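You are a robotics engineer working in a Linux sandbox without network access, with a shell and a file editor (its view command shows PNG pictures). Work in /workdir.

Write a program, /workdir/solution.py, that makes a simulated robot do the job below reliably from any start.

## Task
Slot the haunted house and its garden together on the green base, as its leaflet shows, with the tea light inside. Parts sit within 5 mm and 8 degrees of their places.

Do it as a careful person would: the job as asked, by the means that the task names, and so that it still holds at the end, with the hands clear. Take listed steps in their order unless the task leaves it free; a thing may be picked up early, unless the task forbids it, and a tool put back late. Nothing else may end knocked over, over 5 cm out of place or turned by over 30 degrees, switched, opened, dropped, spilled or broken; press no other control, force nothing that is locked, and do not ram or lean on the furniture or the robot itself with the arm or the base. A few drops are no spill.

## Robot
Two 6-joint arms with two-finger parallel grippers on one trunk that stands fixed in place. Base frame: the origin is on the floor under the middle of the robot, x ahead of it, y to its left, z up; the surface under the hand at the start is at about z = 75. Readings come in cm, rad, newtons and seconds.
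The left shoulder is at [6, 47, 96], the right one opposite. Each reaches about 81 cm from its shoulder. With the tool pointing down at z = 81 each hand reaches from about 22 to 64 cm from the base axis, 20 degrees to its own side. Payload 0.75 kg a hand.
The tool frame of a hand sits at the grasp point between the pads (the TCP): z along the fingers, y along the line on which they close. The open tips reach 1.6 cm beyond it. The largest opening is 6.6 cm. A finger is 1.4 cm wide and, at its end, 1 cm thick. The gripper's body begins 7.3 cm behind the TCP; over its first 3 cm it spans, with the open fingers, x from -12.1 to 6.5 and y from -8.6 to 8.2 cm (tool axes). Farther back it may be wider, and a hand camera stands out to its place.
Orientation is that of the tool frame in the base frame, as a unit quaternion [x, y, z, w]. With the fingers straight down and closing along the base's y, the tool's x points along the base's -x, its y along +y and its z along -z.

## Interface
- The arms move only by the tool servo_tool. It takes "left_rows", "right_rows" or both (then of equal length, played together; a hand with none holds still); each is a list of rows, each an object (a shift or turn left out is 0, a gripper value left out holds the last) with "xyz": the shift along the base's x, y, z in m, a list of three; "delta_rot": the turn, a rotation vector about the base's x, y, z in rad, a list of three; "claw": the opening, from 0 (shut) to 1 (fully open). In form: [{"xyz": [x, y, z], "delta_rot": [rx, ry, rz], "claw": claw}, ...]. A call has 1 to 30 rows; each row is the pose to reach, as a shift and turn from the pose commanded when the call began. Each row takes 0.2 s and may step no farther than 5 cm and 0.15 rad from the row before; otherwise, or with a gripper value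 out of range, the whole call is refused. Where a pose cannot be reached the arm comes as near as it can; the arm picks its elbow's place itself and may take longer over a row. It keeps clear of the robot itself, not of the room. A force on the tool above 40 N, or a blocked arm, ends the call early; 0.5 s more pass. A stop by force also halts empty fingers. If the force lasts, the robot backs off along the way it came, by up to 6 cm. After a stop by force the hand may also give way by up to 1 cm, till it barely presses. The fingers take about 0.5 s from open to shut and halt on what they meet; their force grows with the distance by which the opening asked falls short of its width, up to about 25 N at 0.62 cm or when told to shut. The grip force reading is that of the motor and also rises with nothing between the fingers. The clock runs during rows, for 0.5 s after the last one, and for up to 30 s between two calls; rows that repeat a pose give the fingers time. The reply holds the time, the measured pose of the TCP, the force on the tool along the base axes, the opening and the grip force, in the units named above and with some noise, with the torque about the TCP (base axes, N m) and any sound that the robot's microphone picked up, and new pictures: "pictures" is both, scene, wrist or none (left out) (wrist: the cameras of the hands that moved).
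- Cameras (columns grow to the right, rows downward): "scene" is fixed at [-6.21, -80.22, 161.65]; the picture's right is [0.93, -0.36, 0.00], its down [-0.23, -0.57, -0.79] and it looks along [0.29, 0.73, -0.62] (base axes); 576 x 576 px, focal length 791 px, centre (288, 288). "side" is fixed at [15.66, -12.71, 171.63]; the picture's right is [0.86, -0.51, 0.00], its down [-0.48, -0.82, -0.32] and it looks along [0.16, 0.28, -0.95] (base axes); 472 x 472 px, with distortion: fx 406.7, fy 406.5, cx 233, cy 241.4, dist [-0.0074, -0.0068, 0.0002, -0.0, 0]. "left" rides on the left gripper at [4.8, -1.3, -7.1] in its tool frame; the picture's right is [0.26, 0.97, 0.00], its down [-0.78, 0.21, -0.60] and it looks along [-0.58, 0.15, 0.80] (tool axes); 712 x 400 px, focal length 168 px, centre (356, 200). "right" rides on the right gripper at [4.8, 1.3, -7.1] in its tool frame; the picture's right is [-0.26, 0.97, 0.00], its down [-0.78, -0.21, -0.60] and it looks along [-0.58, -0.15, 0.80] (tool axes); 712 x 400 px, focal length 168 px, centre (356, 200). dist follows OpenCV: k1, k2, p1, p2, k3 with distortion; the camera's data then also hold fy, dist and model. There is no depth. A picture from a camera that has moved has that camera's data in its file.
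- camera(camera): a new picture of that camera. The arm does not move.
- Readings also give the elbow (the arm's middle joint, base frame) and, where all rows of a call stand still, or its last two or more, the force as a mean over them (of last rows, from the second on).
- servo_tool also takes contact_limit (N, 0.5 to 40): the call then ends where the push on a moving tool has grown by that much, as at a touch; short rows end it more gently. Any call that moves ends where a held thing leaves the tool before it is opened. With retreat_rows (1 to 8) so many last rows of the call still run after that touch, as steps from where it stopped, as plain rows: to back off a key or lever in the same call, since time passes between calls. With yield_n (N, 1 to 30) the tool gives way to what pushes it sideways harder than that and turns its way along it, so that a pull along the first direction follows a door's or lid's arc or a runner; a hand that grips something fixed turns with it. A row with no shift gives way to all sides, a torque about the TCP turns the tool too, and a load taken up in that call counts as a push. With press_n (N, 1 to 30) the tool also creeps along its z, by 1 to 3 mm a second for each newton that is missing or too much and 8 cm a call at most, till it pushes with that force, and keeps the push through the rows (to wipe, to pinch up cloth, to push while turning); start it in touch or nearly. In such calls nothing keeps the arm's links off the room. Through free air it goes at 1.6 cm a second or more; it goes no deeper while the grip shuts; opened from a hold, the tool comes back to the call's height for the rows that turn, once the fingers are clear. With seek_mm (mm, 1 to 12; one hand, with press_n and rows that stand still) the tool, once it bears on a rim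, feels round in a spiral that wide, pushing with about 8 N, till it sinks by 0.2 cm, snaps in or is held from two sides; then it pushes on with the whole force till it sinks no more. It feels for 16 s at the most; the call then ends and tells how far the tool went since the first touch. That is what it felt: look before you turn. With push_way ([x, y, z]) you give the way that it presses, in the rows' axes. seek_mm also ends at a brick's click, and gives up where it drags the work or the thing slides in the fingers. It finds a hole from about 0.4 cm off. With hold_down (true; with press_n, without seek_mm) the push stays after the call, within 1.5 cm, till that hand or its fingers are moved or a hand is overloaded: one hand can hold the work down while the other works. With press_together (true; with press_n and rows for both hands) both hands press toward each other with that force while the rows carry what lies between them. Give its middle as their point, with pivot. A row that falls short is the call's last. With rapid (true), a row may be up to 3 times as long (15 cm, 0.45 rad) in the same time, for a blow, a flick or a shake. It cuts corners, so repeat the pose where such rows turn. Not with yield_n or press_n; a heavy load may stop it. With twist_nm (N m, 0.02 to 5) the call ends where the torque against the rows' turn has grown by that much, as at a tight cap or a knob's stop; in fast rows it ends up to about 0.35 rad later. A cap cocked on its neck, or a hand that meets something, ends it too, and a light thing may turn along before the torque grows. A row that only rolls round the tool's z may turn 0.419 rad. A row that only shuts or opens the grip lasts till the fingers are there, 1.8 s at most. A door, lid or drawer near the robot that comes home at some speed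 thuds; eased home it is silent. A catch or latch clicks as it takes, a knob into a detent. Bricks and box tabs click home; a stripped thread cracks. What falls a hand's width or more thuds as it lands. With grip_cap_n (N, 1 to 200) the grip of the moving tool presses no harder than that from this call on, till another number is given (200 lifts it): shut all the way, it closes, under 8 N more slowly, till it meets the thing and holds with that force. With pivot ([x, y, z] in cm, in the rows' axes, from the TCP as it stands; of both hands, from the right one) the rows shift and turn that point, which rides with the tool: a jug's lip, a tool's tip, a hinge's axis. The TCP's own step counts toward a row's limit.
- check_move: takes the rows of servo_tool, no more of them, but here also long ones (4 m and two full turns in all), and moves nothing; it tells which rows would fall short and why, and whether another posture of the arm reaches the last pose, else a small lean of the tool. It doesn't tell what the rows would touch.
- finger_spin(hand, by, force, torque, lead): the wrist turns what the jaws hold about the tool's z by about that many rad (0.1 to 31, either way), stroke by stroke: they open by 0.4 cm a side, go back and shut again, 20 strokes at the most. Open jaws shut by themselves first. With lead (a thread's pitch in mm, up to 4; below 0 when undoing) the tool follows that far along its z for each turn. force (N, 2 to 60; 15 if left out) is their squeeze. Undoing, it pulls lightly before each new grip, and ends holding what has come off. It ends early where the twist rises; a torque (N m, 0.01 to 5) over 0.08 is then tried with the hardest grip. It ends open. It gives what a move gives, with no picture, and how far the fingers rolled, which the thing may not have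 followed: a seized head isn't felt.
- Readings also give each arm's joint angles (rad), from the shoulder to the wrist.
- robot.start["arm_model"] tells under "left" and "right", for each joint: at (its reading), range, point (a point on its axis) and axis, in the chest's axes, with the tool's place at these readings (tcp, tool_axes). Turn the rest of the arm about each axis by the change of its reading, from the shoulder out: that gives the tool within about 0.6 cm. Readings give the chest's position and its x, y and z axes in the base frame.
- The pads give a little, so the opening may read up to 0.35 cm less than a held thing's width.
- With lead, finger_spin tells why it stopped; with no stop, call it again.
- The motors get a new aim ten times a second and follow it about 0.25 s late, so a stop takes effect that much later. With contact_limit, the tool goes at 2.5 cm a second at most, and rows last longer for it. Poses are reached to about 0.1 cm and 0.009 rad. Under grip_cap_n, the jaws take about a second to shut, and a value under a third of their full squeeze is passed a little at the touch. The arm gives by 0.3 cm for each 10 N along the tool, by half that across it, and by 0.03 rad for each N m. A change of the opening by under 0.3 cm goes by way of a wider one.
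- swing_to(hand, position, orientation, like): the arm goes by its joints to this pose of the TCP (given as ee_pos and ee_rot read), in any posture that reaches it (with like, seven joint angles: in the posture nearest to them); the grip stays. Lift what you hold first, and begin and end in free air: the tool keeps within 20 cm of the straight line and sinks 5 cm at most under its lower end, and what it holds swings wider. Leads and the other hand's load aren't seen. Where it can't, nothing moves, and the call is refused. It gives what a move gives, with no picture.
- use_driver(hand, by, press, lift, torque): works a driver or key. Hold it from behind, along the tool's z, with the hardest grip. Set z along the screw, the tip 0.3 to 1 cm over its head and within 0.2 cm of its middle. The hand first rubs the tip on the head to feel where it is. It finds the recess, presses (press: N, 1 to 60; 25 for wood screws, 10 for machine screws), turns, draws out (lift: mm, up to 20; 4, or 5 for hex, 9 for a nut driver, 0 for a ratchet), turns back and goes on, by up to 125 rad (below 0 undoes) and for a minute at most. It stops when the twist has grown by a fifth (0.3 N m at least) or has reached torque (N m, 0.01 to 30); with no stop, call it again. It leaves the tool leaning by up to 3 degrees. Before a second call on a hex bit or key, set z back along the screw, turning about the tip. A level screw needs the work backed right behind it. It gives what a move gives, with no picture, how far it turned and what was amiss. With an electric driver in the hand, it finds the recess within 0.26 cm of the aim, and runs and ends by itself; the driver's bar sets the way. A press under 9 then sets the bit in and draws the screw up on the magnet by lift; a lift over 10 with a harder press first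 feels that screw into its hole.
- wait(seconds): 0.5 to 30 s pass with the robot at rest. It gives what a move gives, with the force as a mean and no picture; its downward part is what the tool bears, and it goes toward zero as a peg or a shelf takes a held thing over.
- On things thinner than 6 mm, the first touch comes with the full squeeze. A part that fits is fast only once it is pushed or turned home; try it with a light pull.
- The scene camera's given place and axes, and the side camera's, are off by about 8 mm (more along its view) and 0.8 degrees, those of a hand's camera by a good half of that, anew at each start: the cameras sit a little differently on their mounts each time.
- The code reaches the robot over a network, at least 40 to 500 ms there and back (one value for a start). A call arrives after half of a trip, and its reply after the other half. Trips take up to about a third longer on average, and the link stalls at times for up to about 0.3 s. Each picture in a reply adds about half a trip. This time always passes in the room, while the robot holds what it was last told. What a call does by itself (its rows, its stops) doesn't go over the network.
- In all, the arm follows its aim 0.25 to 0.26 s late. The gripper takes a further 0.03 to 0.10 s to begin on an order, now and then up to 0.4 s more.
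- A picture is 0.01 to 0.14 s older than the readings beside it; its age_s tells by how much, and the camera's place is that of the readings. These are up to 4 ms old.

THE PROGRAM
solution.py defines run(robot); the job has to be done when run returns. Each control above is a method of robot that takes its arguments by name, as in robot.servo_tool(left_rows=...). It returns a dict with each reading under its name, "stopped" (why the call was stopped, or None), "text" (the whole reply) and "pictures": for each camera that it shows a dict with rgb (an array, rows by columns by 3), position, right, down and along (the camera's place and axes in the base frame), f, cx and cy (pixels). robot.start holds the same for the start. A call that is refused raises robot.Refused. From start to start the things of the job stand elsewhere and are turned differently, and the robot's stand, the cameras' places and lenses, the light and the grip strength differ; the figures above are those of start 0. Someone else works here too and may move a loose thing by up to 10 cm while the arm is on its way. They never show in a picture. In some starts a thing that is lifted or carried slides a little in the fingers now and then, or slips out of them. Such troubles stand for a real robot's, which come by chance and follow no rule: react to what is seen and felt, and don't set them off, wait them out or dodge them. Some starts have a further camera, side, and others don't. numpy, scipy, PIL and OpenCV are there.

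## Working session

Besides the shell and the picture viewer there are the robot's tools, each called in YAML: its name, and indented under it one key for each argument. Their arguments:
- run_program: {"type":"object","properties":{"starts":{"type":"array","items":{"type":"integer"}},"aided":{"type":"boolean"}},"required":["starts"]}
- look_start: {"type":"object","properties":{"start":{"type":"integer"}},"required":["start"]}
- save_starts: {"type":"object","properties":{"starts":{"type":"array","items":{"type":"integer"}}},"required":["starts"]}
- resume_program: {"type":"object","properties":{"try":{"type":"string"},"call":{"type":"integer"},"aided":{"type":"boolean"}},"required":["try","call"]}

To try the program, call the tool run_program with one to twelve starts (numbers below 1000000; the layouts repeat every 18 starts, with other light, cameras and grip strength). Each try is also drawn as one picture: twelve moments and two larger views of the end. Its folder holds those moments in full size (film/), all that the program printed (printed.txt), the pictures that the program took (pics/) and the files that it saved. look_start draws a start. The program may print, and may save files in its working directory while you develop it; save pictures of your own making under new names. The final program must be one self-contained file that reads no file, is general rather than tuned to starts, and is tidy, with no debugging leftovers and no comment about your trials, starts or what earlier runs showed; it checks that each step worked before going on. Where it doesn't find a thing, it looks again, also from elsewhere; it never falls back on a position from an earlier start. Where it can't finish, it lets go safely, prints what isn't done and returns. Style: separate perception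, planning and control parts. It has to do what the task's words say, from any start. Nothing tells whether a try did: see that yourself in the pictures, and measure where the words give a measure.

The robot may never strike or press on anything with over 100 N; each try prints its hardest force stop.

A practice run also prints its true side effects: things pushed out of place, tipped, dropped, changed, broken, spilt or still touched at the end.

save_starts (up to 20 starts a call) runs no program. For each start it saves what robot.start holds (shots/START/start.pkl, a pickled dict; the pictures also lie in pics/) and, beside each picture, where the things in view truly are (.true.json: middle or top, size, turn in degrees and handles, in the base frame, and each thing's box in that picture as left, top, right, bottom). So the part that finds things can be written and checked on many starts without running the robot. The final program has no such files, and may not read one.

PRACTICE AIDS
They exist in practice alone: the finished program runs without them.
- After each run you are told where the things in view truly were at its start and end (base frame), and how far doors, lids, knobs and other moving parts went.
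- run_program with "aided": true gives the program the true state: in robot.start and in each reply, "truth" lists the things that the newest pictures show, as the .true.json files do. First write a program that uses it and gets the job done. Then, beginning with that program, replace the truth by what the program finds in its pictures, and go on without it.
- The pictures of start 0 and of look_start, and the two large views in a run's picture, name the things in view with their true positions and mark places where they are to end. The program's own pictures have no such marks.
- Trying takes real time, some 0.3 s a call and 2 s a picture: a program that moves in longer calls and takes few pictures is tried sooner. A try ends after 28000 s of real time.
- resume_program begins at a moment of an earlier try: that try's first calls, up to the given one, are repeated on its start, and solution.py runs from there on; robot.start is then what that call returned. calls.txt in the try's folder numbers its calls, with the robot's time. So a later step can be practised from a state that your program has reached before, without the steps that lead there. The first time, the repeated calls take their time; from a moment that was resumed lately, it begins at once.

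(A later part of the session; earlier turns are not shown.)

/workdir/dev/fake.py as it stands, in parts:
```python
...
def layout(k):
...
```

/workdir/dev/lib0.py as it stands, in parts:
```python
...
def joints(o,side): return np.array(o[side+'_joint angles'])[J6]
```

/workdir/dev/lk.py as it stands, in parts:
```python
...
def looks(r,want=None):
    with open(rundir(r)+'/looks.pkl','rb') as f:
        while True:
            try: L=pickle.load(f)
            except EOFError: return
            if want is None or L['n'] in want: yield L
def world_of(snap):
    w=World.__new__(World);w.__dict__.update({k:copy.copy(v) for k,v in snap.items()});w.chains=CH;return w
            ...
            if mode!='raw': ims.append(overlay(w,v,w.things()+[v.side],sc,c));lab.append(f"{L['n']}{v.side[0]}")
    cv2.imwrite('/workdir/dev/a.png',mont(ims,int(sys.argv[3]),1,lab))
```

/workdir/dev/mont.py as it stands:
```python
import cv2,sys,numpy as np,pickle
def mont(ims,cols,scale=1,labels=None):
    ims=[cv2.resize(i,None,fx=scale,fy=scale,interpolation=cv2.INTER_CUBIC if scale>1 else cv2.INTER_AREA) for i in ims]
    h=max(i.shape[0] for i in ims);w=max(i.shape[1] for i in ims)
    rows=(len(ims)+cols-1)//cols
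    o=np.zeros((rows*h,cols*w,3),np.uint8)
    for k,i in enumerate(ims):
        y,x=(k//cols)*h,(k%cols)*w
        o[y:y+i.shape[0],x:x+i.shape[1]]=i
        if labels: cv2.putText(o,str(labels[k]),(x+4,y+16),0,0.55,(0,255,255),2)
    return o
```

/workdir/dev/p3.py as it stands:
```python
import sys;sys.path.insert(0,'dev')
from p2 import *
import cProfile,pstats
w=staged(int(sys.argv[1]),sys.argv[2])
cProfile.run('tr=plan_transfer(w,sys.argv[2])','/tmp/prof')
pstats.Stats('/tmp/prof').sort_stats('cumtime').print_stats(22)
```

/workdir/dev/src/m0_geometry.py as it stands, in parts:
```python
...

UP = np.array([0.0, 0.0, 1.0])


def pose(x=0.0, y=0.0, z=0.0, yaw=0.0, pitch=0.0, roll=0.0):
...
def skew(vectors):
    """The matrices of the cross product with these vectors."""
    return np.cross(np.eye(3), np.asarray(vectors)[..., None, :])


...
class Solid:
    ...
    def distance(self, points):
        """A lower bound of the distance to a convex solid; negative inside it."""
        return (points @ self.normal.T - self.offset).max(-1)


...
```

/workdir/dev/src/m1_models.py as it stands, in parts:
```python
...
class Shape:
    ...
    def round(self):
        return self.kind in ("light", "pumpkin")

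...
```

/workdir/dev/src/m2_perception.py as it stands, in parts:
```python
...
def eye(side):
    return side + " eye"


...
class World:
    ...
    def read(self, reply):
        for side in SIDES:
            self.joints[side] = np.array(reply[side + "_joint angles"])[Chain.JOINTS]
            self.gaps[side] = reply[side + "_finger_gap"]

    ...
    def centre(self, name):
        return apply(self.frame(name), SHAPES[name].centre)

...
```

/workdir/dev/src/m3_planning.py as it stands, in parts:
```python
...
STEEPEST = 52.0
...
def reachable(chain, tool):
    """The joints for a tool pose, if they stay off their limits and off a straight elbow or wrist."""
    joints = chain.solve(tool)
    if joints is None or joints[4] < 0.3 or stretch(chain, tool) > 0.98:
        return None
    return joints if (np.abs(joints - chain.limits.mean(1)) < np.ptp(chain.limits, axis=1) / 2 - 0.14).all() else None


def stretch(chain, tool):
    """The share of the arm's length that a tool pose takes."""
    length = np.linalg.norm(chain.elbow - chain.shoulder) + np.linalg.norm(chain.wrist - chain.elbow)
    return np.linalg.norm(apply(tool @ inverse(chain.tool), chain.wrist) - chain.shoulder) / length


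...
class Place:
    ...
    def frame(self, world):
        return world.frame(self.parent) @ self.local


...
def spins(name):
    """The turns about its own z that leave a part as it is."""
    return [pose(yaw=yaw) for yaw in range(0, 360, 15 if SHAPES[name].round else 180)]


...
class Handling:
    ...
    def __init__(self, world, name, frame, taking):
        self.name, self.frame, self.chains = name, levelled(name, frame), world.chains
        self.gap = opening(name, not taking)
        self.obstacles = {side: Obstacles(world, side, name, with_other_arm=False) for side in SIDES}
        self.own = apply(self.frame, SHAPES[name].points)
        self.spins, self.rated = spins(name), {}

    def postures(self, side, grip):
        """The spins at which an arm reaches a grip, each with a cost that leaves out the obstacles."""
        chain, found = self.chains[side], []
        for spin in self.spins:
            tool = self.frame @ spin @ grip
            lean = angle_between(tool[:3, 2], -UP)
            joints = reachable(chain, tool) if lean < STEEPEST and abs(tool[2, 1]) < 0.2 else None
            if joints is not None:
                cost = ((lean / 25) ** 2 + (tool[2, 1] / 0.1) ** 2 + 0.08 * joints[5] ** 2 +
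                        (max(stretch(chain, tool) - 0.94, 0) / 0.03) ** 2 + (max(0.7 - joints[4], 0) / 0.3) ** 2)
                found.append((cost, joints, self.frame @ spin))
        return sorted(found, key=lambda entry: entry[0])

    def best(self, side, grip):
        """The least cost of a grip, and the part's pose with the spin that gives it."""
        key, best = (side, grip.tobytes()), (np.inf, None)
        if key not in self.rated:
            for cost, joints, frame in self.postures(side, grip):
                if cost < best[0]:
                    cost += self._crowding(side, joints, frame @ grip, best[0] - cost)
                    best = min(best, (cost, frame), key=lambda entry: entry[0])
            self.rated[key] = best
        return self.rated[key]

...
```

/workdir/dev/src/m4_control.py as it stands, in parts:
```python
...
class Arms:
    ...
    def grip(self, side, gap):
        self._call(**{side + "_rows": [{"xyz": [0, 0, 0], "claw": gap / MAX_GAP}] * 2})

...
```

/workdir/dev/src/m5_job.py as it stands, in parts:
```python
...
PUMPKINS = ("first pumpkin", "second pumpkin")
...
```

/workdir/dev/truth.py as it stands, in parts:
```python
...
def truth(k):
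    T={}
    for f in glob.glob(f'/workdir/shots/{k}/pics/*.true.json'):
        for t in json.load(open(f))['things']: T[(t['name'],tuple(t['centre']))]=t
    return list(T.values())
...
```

```bash
cd /workdir; cat > dev/ed.py <<'EOF'
def sub(f,a,b,n=1):
    import glob
    p=glob.glob('/workdir/dev/src/'+f+'*')[0] if not f.startswith('/') else f;s=open(p).read();assert s.count(a)>=1,(f,a);assert n!=1 or s.count(a)==1,(f,a,s.count(a));open(p,'w').write(s.replace(a,b))
def between(f,a,b,new):
    import glob
    p=glob.glob('/workdir/dev/src/'+f+'*')[0];s=open(p).read();assert s.count(a)==1,(a,s.count(a));i=s.index(a);j=s.index(b,i+1) if b else len(s);open(p,'w').write(s[:i]+new+s[j:])
EOF
python3 - <<'EOF'
import sys;sys.path.insert(0,'/workdir/dev')
from ed import *
sub('m0','''UP = np.array([0.0, 0.0, 1.0])
''','''UP = np.array([0.0, 0.0, 1.0])
CROSS = np.cross(np.eye(3), np.eye(3)[:, None]).reshape(3, 9)
''')
sub('m0','''    return np.cross(np.eye(3), np.asarray(vectors)[..., None, :])''','''    return (vectors @ CROSS).reshape(*np.shape(vectors), 3)''')
sub('m0','''        return (points @ self.normal.T - self.offset).max(-1)''','''        return (self.normal @ points.T - self.offset[:, None]).max(0)''')
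sub('m3','''        self.spins, self.rated = spins(name), {}
''','''        self.spun, self.reached, self.rated = self.frame @ np.array(spins(name)), {}, {}
''')
between('m3','''    def postures(self''','''    def best(self''','''    def postures(self, side, grip):
        """The spins at which an arm reaches a grip, each with a cost that leaves out the obstacles."""
        chain, key = self.chains[side], (side, grip.tobytes())
        if key not in self.reached:
            tools, found = self.spun @ grip, []
            leans = np.degrees(np.arccos(np.clip(-tools[:, 2, 2], -1, 1)))
            for index in np.flatnonzero((leans < STEEPEST) & (np.abs(tools[:, 2, 1]) < 0.2)):
                tool = tools[index]
                if (joints := reachable(chain, tool)) is not None:
                    strains = [leans[index] / 25, tool[2, 1] / 0.1, joints[5] / 3.5,
                               max(stretch(chain, tool) - 0.94, 0) / 0.03, max(0.7 - joints[4], 0) / 0.3]
                    found.append((np.square(strains).sum(), joints, self.spun[index]))
            self.reached[key] = sorted(found, key=lambda entry: entry[0])
        return self.reached[key]

''')
EOF
python3 -c "
import sys;sys.path.insert(0,'dev')
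from eng import *
v=np.random.randn(5,3);print(np.abs(skew(v)-np.cross(np.eye(3), v[..., None, :])).max(), skew(np.array([1.,2,3])), skew([1,2,3]) if 0 else '')"
python3 dev/p3.py 6 "first pumpkin" | cut -c1-150 | head -32
```

```text
0.0 [[ 0. -3.  2.]
 [ 3.  0. -1.]
 [-2.  1.  0.]] 
Mon Dec 21 09:15:40 2026    /tmp/prof

         8328898 function calls (8326451 primitive calls) in 17.827 seconds

   Ordered by: cumulative time
   List reduced from 182 to 22 due to restriction <22>

   ncalls  tottime  percall  cumtime  percall filename:lineno(function)
        1    0.000    0.000   17.827   17.827 {built-in method builtins.exec}
        1    0.000    0.000   17.827   17.827 <string>:1(<module>)
        1    0.003    0.003   17.827   17.827 /workdir/dev/src/m3_planning.py:342(plan_transfer)
       40    0.017    0.000   17.640    0.441 /workdir/dev/src/m3_planning.py:278(best_leg)
     2378    0.006    0.000   15.969    0.007 {built-in method builtins.sum}
     3555    0.004    0.000   15.962    0.004 /workdir/dev/src/m3_planning.py:288(<genexpr>)
     2372    0.031    0.000   15.957    0.007 /workdir/dev/src/m3_planning.py:250(best)
     2955    0.129    0.000   15.913    0.005 /workdir/dev/src/m3_planning.py:261(_crowding)
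     6120    0.176    0.000   13.826    0.002 /workdir/dev/src/m3_planning.py:94(clearances)
    10128    1.166    0.000    6.323    0.001 /workdir/dev/src/m3_planning.py:86(from_hand)
    45689    0.106    0.000    5.836    0.000 {built-in method builtins.min}
    15619    0.924    0.000    4.363    0.000 /workdir/dev/src/m1_models.py:349(links)
   185495    2.546    0.000    3.362    0.000 /workdir/dev/src/m0_geometry.py:144(distance)
   111408    1.042    0.000    3.005    0.000 /workdir/dev/src/m3_planning.py:91(<genexpr>)
    21739    0.032    0.000    2.800    0.000 /workdir/dev/src/m3_planning.py:46(from_blocks)
     9499    0.030    0.000    2.773    0.000 /workdir/dev/src/m1_models.py:359(forward)
   105954    0.132    0.000    2.720    0.000 /workdir/dev/src/m3_planning.py:48(<genexpr>)
     6120    0.082    0.000    2.502    0.000 /workdir/dev/src/m1_models.py:369(forearm)
    10605    0.456    0.000    1.941    0.000 /workdir/dev/src/m1_models.py:386(solve)
   421430    1.720    0.000    1.720    0.000 {method 'reduce' of 'numpy.ufunc' objects}
     8623    0.080    0.000    1.653    0.000 /workdir/dev/src/m3_planning.py:235(postures)
```

```bash
cd /workdir; (python3 dev/p2.py 0 2 3 4 5 7 8 9 > dev/o1.txt &  python3 dev/p2.py 10 11 12 13 14 15 16 17 > dev/o2.txt; wait); cat dev/o1.txt dev/o2.txt | grep -vE "bat right final|tree (right|left) (RELAY|final)|gravestone" | cut -c1-170
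```

```text
layout 0
   0 first pumpkin left final lean [27. 27.] stretch 0.932 0.607 clear [0.4  0.44] [ 0.   -0.23  0.65] 2.3s
   0 second pumpkin right final lean [27. 27.] stretch 0.646 0.864 clear [1.23 0.43] [ 0.   -0.23  0.65] 1.0s
layout 2
   0 first pumpkin left final lean [27. 27.] stretch 0.951 0.628 clear [0.94 0.44] [ 0.   -0.23  0.65] 0.5s
   0 second pumpkin right final lean [27. 27.] stretch 0.826 0.906 clear [1.23 0.43] [ 0.   -0.23  0.65] 0.8s
layout 3
   0 first pumpkin left final lean [27. 27.] stretch 0.951 0.499 clear [0.1  0.44] [ 0.   -0.23  0.65] 9.1s
   0 second pumpkin right final lean [22.77 27.  ] stretch 0.779 0.940 clear [0.24 0.43] [ 0.   -0.23  0.65] 1.6s
layout 4
   0 first pumpkin right RELAY garden rack [-6.56  4.5   0.66] lean [36. 12.] stretch 0.942 0.834 clear [1.16 0.81] [0.   0.29 0.7 ] 6.8s
   1 first pumpkin left final lean [21. 27.] stretch 0.933 0.574 clear [0.76 0.44] [ 0.   -0.23  0.65] 1.1s
   0 second pumpkin right final lean [27. 27.] stretch 0.925 0.957 clear [1.24 0.43] [ 0.   -0.23  0.65] 0.5s
layout 5
   first pumpkin NONE [ inf  inf 3.07  inf]
   0 second pumpkin right final lean [22.77 27.  ] stretch 0.955 0.935 clear [0.24 0.43] [ 0.   -0.23  0.65] 0.6s
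layout 7
   0 first pumpkin right RELAY garden rack [-8.04  4.5   0.66] lean [38. 24.] stretch 0.492 0.722 clear [0.69 0.74] [0.   0.48 0.95] 4.5s
   1 first pumpkin right final lean [ 3. 45.] stretch 0.824 0.918 clear [0.87 0.4 ] [ 0.   -0.35  0.75] 0.8s
   0 second pumpkin right final lean [27. 27.] stretch 0.832 0.909 clear [1.23 0.43] [ 0.   -0.23  0.65] 0.5s
layout 8
   0 first pumpkin left final lean [27. 27.] stretch 0.954 0.564 clear [1.23 0.44] [ 0.   -0.23  0.65] 0.7s
   0 second pumpkin right final lean [21. 27.] stretch 0.945 0.896 clear [0.76 0.43] [ 0.   -0.23  0.65] 0.5s
layout 9
   0 first pumpkin left final lean [27. 27.] stretch 0.925 0.568 clear [1.04 0.44] [ 0.   -0.23  0.65] 0.6s
   0 second pumpkin right final lean [27. 27.] stretch 0.547 0.932 clear [0.9  0.43] [ 0.   -0.23  0.65] 0.7s
layout 10
   0 first pumpkin right RELAY base [ -5.47 -10.23   0.66] lean [27. 21.] stretch 0.654 0.749 clear [1.23 0.76] [0.   0.23 0.65] 7.4s
   1 first pumpkin left final lean [21. 27.] stretch 0.939 0.541 clear [0.65 0.44] [ 0.   -0.23  0.65] 0.8s
   0 second pumpkin right RELAY garden rack [-7.04 -1.5   0.66] lean [3. 3.] stretch 0.500 0.707 clear [0.36 0.87] [ 0.   -0.35  0.75] 10.4s
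   1 second pumpkin right final lean [21. 27.] stretch 0.781 0.928 clear [0.75 0.43] [ 0.   -0.23  0.65] 0.8s
layout 11
   0 first pumpkin right RELAY base [ -5.47 -10.23   0.66] lean [36. 12.] stretch 0.938 0.781 clear [-0.    0.81] [ 0.   -0.29  0.7 ] 11.0s
   1 first pumpkin left final lean [12. 36.] stretch 0.924 0.603 clear [0.81 0.42] [ 0.   -0.29  0.7 ] 0.9s
   0 second pumpkin right final lean [27. 27.] stretch 0.531 0.905 clear [0.9  0.43] [ 0.   -0.23  0.65] 1.2s
layout 12
   0 first pumpkin left final lean [27. 27.] stretch 0.824 0.543 clear [1.23 0.44] [ 0.   -0.23  0.65] 1.2s
   0 second pumpkin left final lean [27. 27.] stretch 0.919 0.680 clear [0.99 0.44] [ 0.   -0.23  0.65] 0.8s
layout 13
   0 first pumpkin left final lean [27. 27.] stretch 0.910 0.452 clear [0.54 0.44] [ 0.   -0.23  0.65] 1.5s
   0 second pumpkin right final lean [27. 27.] stretch 0.740 0.948 clear [1.23 0.23] [ 0.   -0.23  0.65] 2.5s
layout 14
   0 first pumpkin left final lean [36. 36.] stretch 0.940 0.604 clear [1.21 0.42] [ 0.   -0.29  0.7 ] 0.3s
   0 second pumpkin right final lean [27. 27.] stretch 0.912 0.956 clear [1.23 0.43] [ 0.   -0.23  0.65] 0.5s
layout 15
   0 first pumpkin right RELAY base [ -5.47 -10.23   0.66] lean [27. 21.] stretch 0.800 0.769 clear [1.23 0.76] [0.   0.23 0.65] 6.2s
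   1 first pumpkin left final lean [21. 27.] stretch 0.930 0.528 clear [0.65 0.44] [ 0.   -0.23  0.65] 0.6s
   0 second pumpkin right final lean [27. 27.] stretch 0.738 0.932 clear [1.08 0.43] [ 0.   -0.23  0.65] 0.6s
layout 16
   0 first pumpkin left final lean [27. 27.] stretch 0.904 0.692 clear [1.23 0.44] [ 0.   -0.23  0.65] 0.6s
   0 second pumpkin right final lean [27. 27.] stretch 0.608 0.929 clear [1.23 0.43] [ 0.   -0.23  0.65] 0.5s
layout 17
   0 first pumpkin left final lean [27. 27.] stretch 0.908 0.606 clear [1.23 0.44] [ 0.   -0.23  0.65] 0.8s
   0 second pumpkin right final lean [27. 27.] stretch 0.843 0.935 clear [1.07 0.43] [ 0.   -0.23  0.65] 0.8s
```

```bash
cd /workdir; cat dev/truth.py; python3 - <<'EOF'
import sys;sys.path.insert(0,'dev')
from fake import *
for k in range(18):
    T=truth(k);L=layout(k);G=L['garden rack'][:3,3]
    print(k,'rack',G[:2],'base',L['base'][:2,3],[(np.round(np.array(p['centre'])-[G[0],G[1],75],1).tolist(),p['tilt'],p['yaw']) for p in T if 'pump' in p['name']])
EOF
ls shots/5 shots/5/pics
```

```text
import json,glob,numpy as np
def truth(k):
    T={}
    for f in glob.glob(f'/workdir/shots/{k}/pics/*.true.json'):
        for t in json.load(open(f))['things']: T[(t['name'],tuple(t['centre']))]=t
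    return list(T.values())
if __name__=='__main__':
    for k in range(18):
        T=truth(k);g=lambda n:[t for t in T if n in t['name']]
        print(k,[(t['centre'][:2],t['yaw']) for t in g('lawn')],[t['centre'][:2] for t in g('rear')],[t['centre'][:2] for t in g('moon')],[(t['centre'],t['yaw'],t['tilt']) for t in g('pumpkin')])
    print(set(t['name'] for k in range(18) for t in truth(k)))
0 rack [ 39.6 -14. ] base [32.9  8.3] [([12.2, 18.3, 1.8], 0, -88.0), ([-13.2, -7.0, 1.8], 0, 132.0)]
1 rack [ 49.6 -14. ] base [42.5 10.5] [([-18.4, -10.6, 1.3], 48, 67.0), ([4.5, -10.5, 1.8], 0, -38.0)]
2 rack [ 44.6 -14. ] base [37.9 10.9] [([11.6, -11.8, 1.8], 0, -94.0), ([-15.6, -1.8, 1.8], 0, 98.0)]
3 rack [39.6 -9. ] base [32.7 16.2] [([-15.5, -6.5, 1.8], 0, -108.0), ([8.0, -10.3, 1.3], 48, 131.0)]
4 rack [44.6 -9. ] base [37.5 14. ] [([15.6, -1.7, 1.8], 0, -122.0), ([11.8, 9.5, 1.8], 0, 57.0)]
5 rack [ 49.6 -14. ] base [42.6 12. ] [([15.7, -9.5, 1.4], 47, -99.0), ([14.0, 6.0, 1.3], 104, -96.0)]
6 rack [34.6 -9. ] base [28.4 16.5] [([-14.7, 4.8, 1.3], 48, 129.0), ([-0.4, -11.6, 1.8], 0, 35.0)]
7 rack [ 44.6 -14. ] base [37.3 11.3] [([12.3, -10.1, 1.8], 0, 4.0), ([-15.2, -0.9, 1.4], 116, -94.0)]
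8 rack [ 39.6 -14. ] base [31.6 10.4] [([-15.1, 1.2, 1.8], 0, 52.0), ([16.6, -1.9, 1.3], 48, -75.0)]
9 rack [ 44.6 -14. ] base [37.6 12.9] [([-8.1, -9.7, 1.8], 0, -168.0), ([-13.7, 3.4, 1.8], 0, -56.0)]
10 rack [ 39.6 -14. ] base [32.2 11.8] [([-11.5, -11.5, 1.3], 48, 158.0), ([-14.7, -2.0, 1.8], 0, 86.0)]
11 rack [ 39.6 -14. ] base [33.2 10.8] [([-4.9, -9.6, 1.8], 0, 166.0), ([8.3, 17.9, 1.8], 0, 13.0)]
12 rack [44.6 -9. ] base [37.1 15.4] [([-15.6, 5.4, 1.8], 0, 111.0), ([-15.5, -4.7, 1.8], 0, 129.0)]
13 rack [39.6 -9. ] base [31.8 18.9] [([-12.5, 7.2, 1.8], 0, 121.0), ([-13.1, -4.3, 1.8], 0, -136.0)]
14 rack [ 49.6 -14. ] base [41.3 11.5] [([3.7, -10.8, 1.8], 0, -154.0), ([-16.0, -0.9, 1.8], 0, 108.0)]
15 rack [ 39.6 -14. ] base [31.5 13.3] [([8.6, -12.0, 1.8], 0, 152.0), ([0.2, -11.9, 1.8], 0, 125.0)]
16 rack [ 49.6 -14. ] base [43.7  9. ] [([-15.3, 4.1, 1.8], 0, -151.0), ([-17.2, -3.7, 1.8], 0, -64.0)]
17 rack [ 44.6 -14. ] base [38.4 11.5] [([12.7, -6.6, 1.8], 0, -59.0), ([-15.5, 1.5, 1.8], 0, -85.0)]
shots/5:
pics
start.pkl

shots/5/pics:
000_left.json
000_left.png
000_left.true.json
000_right.json
000_right.png
000_right.true.json
000_scene.json
000_scene.png
000_scene.true.json
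000_side.json
000_side.png
000_side.true.json
```

```bash
cd /workdir; python3 - <<'EOF'
import cv2,numpy as np
ims=[]
for k,c in((5,'scene'),(5,'side'),(11,'scene'),(11,'side')):
    im=cv2.imread(f'shots/{k}/pics/000_{c}.png')
    if im is None: im=np.zeros((576,576,3),np.uint8)
    ims.append(cv2.resize(im,(1000,1000),interpolation=cv2.INTER_CUBIC))
cv2.imwrite('dev/a.png',np.vstack([np.hstack(ims[:2]),np.hstack(ims[2:])]))
EOF
```

```text
(no output)
```

View /workdir/dev/a.png

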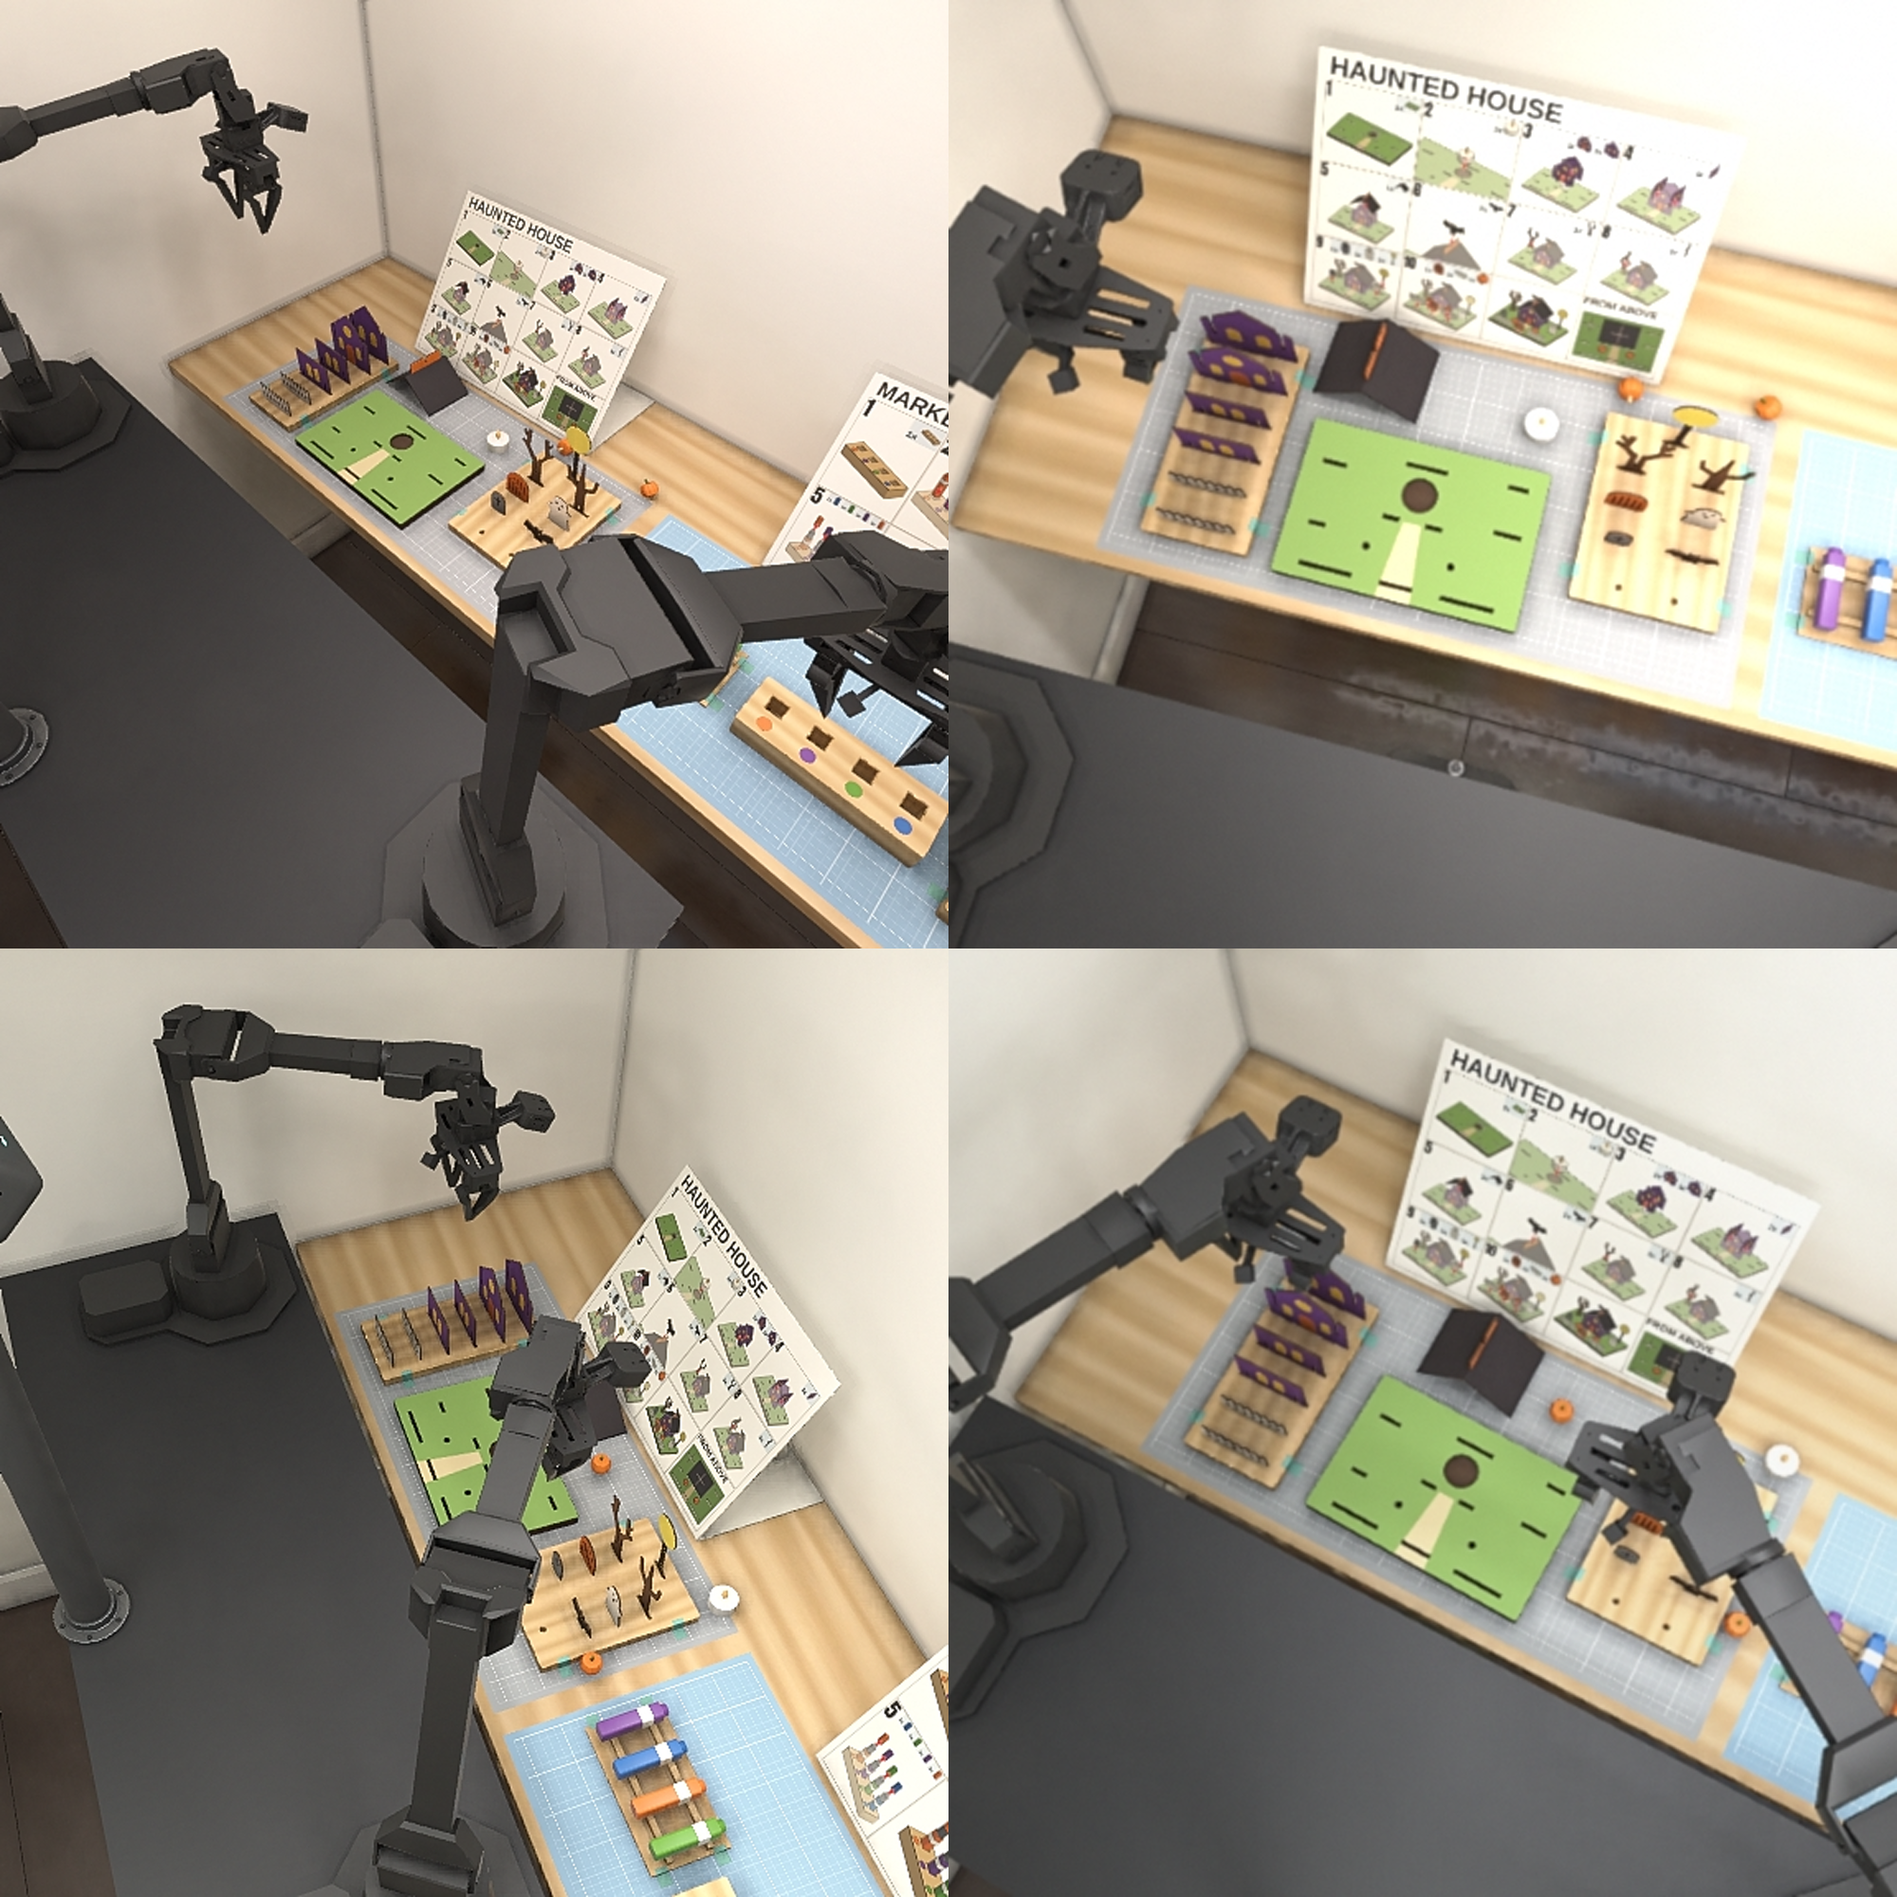

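```bash
cd /workdir; grep -E "find (first|second) pumpkin" runs/011_start24/printed.txt | head -5 | cut -c1-200;  grep -E "find (first|second) pumpkin" runs/011_start19/printed.txt | head -5 | cut -c1-200; python3 - <<'EOF'
import sys;sys.path.insert(0,'dev')
from truth import *
for k in (1,5,6,7): print([t for t in truth(k) if 'pump' in t['name']])
from lk import *
for r in('11.19','11.24'):
    L=next(looks(r,range(14,40)));w=world_of(L['after'])
    for n in PUMPKINS: z=w.frame(n)[:3,2];print(r,n,w.centre(n),z,np.degrees(np.arctan2(z[1],z[0])))
EOF
```

```text
[6 16s]    find first pumpkin 4 True None [ 34.36 -21.19  75.9 ] [-1.41 -0.14  0.23] tilt 1 2.2s
[6 16s]    find second pumpkin 4 False  2.1s
[10 32s]    find second pumpkin 2 True None [19.35 -4.67 75.76] [ 0.75 48.56 11.02] tilt 48 0.8s
[396 649s]    find first pumpkin 2 True None [19.21 -4.43 75.77] [-3.47 47.58  0.14] tilt 48 1.2s
[428 739s]    find second pumpkin 2 True None [ 34.1  -20.8   75.89] [ 0.13 -0.1   1.69] tilt 0 0.8s
[6 17s]    find first pumpkin 4 True None [ 31.4  -25.2   75.85] [-18.22  47.8   46.53] tilt 50 2.2s
[6 17s]    find second pumpkin 4 True None [ 55.52 -24.55  76.05] [-60.83  14.14 145.65] tilt 46 2.2s
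[633 1151s]    find first pumpkin 2 True None [ 31.23 -24.77  75.83] [-18.91  49.92  45.45] tilt 52 1.1s
[662 1247s]    find first pumpkin 2 True base [36.02  0.23 77.16] [-34.75  41.79  79.79] tilt 50 2.2s
[706 1336s]    find second pumpkin 2 True None [ 54.78 -23.67  75.84] [-0.38  0.08  0.79] tilt 0 1.5s
[{'name': 'wooden pumpkin', 'centre': [31.2, -24.6, 76.3], 'size': [2.8, 2.8, 3.6], 'yaw': 67.0, 'tilt': 48, 'foot_top_z': [73.9, 78.8]}, {'name': 'wooden pumpkin', 'centre': [54.1, -24.5, 76.8], 'size': [2.8, 2.8, 3.6], 'yaw': -38.0, 'tilt': 0, 'foot_top_z': [75.0, 78.6], 'box': [0, 108, 14, 126]}]
[{'name': 'wooden pumpkin', 'centre': [65.3, -23.5, 76.4], 'size': [2.8, 2.8, 3.6], 'yaw': -99.0, 'tilt': 47, 'foot_top_z': [74.0, 78.7], 'box': [87, 143, 108, 155]}, {'name': 'wooden pumpkin', 'centre': [63.6, -8.0, 76.3], 'size': [2.8, 2.8, 3.6], 'yaw': -96.0, 'tilt': 104, 'foot_top_z': [74.0, 78.6], 'box': [156, 150, 172, 162]}]
[{'name': 'wooden pumpkin', 'centre': [19.9, -4.2, 76.3], 'size': [2.8, 2.8, 3.6], 'yaw': 129.0, 'tilt': 48, 'foot_top_z': [73.7, 79.0], 'box': [10, 0, 57, 23]}, {'name': 'wooden pumpkin', 'centre': [34.2, -20.6, 76.8], 'size': [2.8, 2.8, 3.6], 'yaw': 35.0, 'tilt': 0, 'foot_top_z': [75.0, 78.6], 'box': [0, 103, 15, 114]}]
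[{'name': 'wooden pumpkin', 'centre': [56.9, -24.1, 76.8], 'size': [2.8, 2.8, 3.6], 'yaw': 4.0, 'tilt': 0, 'foot_top_z': [75.0, 78.6]}, {'name': 'wooden pumpkin', 'centre': [29.4, -14.9, 76.4], 'size': [2.8, 2.8, 3.6], 'yaw': -94.0, 'tilt': 116, 'foot_top_z': [73.8, 79.0]}]
11.19 first pumpkin [ 31.95 -24.39  76.45] [0.54 0.54 0.65] 45.35933693301579
11.19 second pumpkin [ 54.9  -24.01  76.79] [-0.63  0.31  0.71] 153.7746856491636
11.24 first pumpkin [20.03 -4.55 76.44] [0.75 0.07 0.66] 4.993517930945626
11.24 second pumpkin [ 34.24 -20.93  76.77] [0.   0.02 1.  ] 85.74630747294522
```

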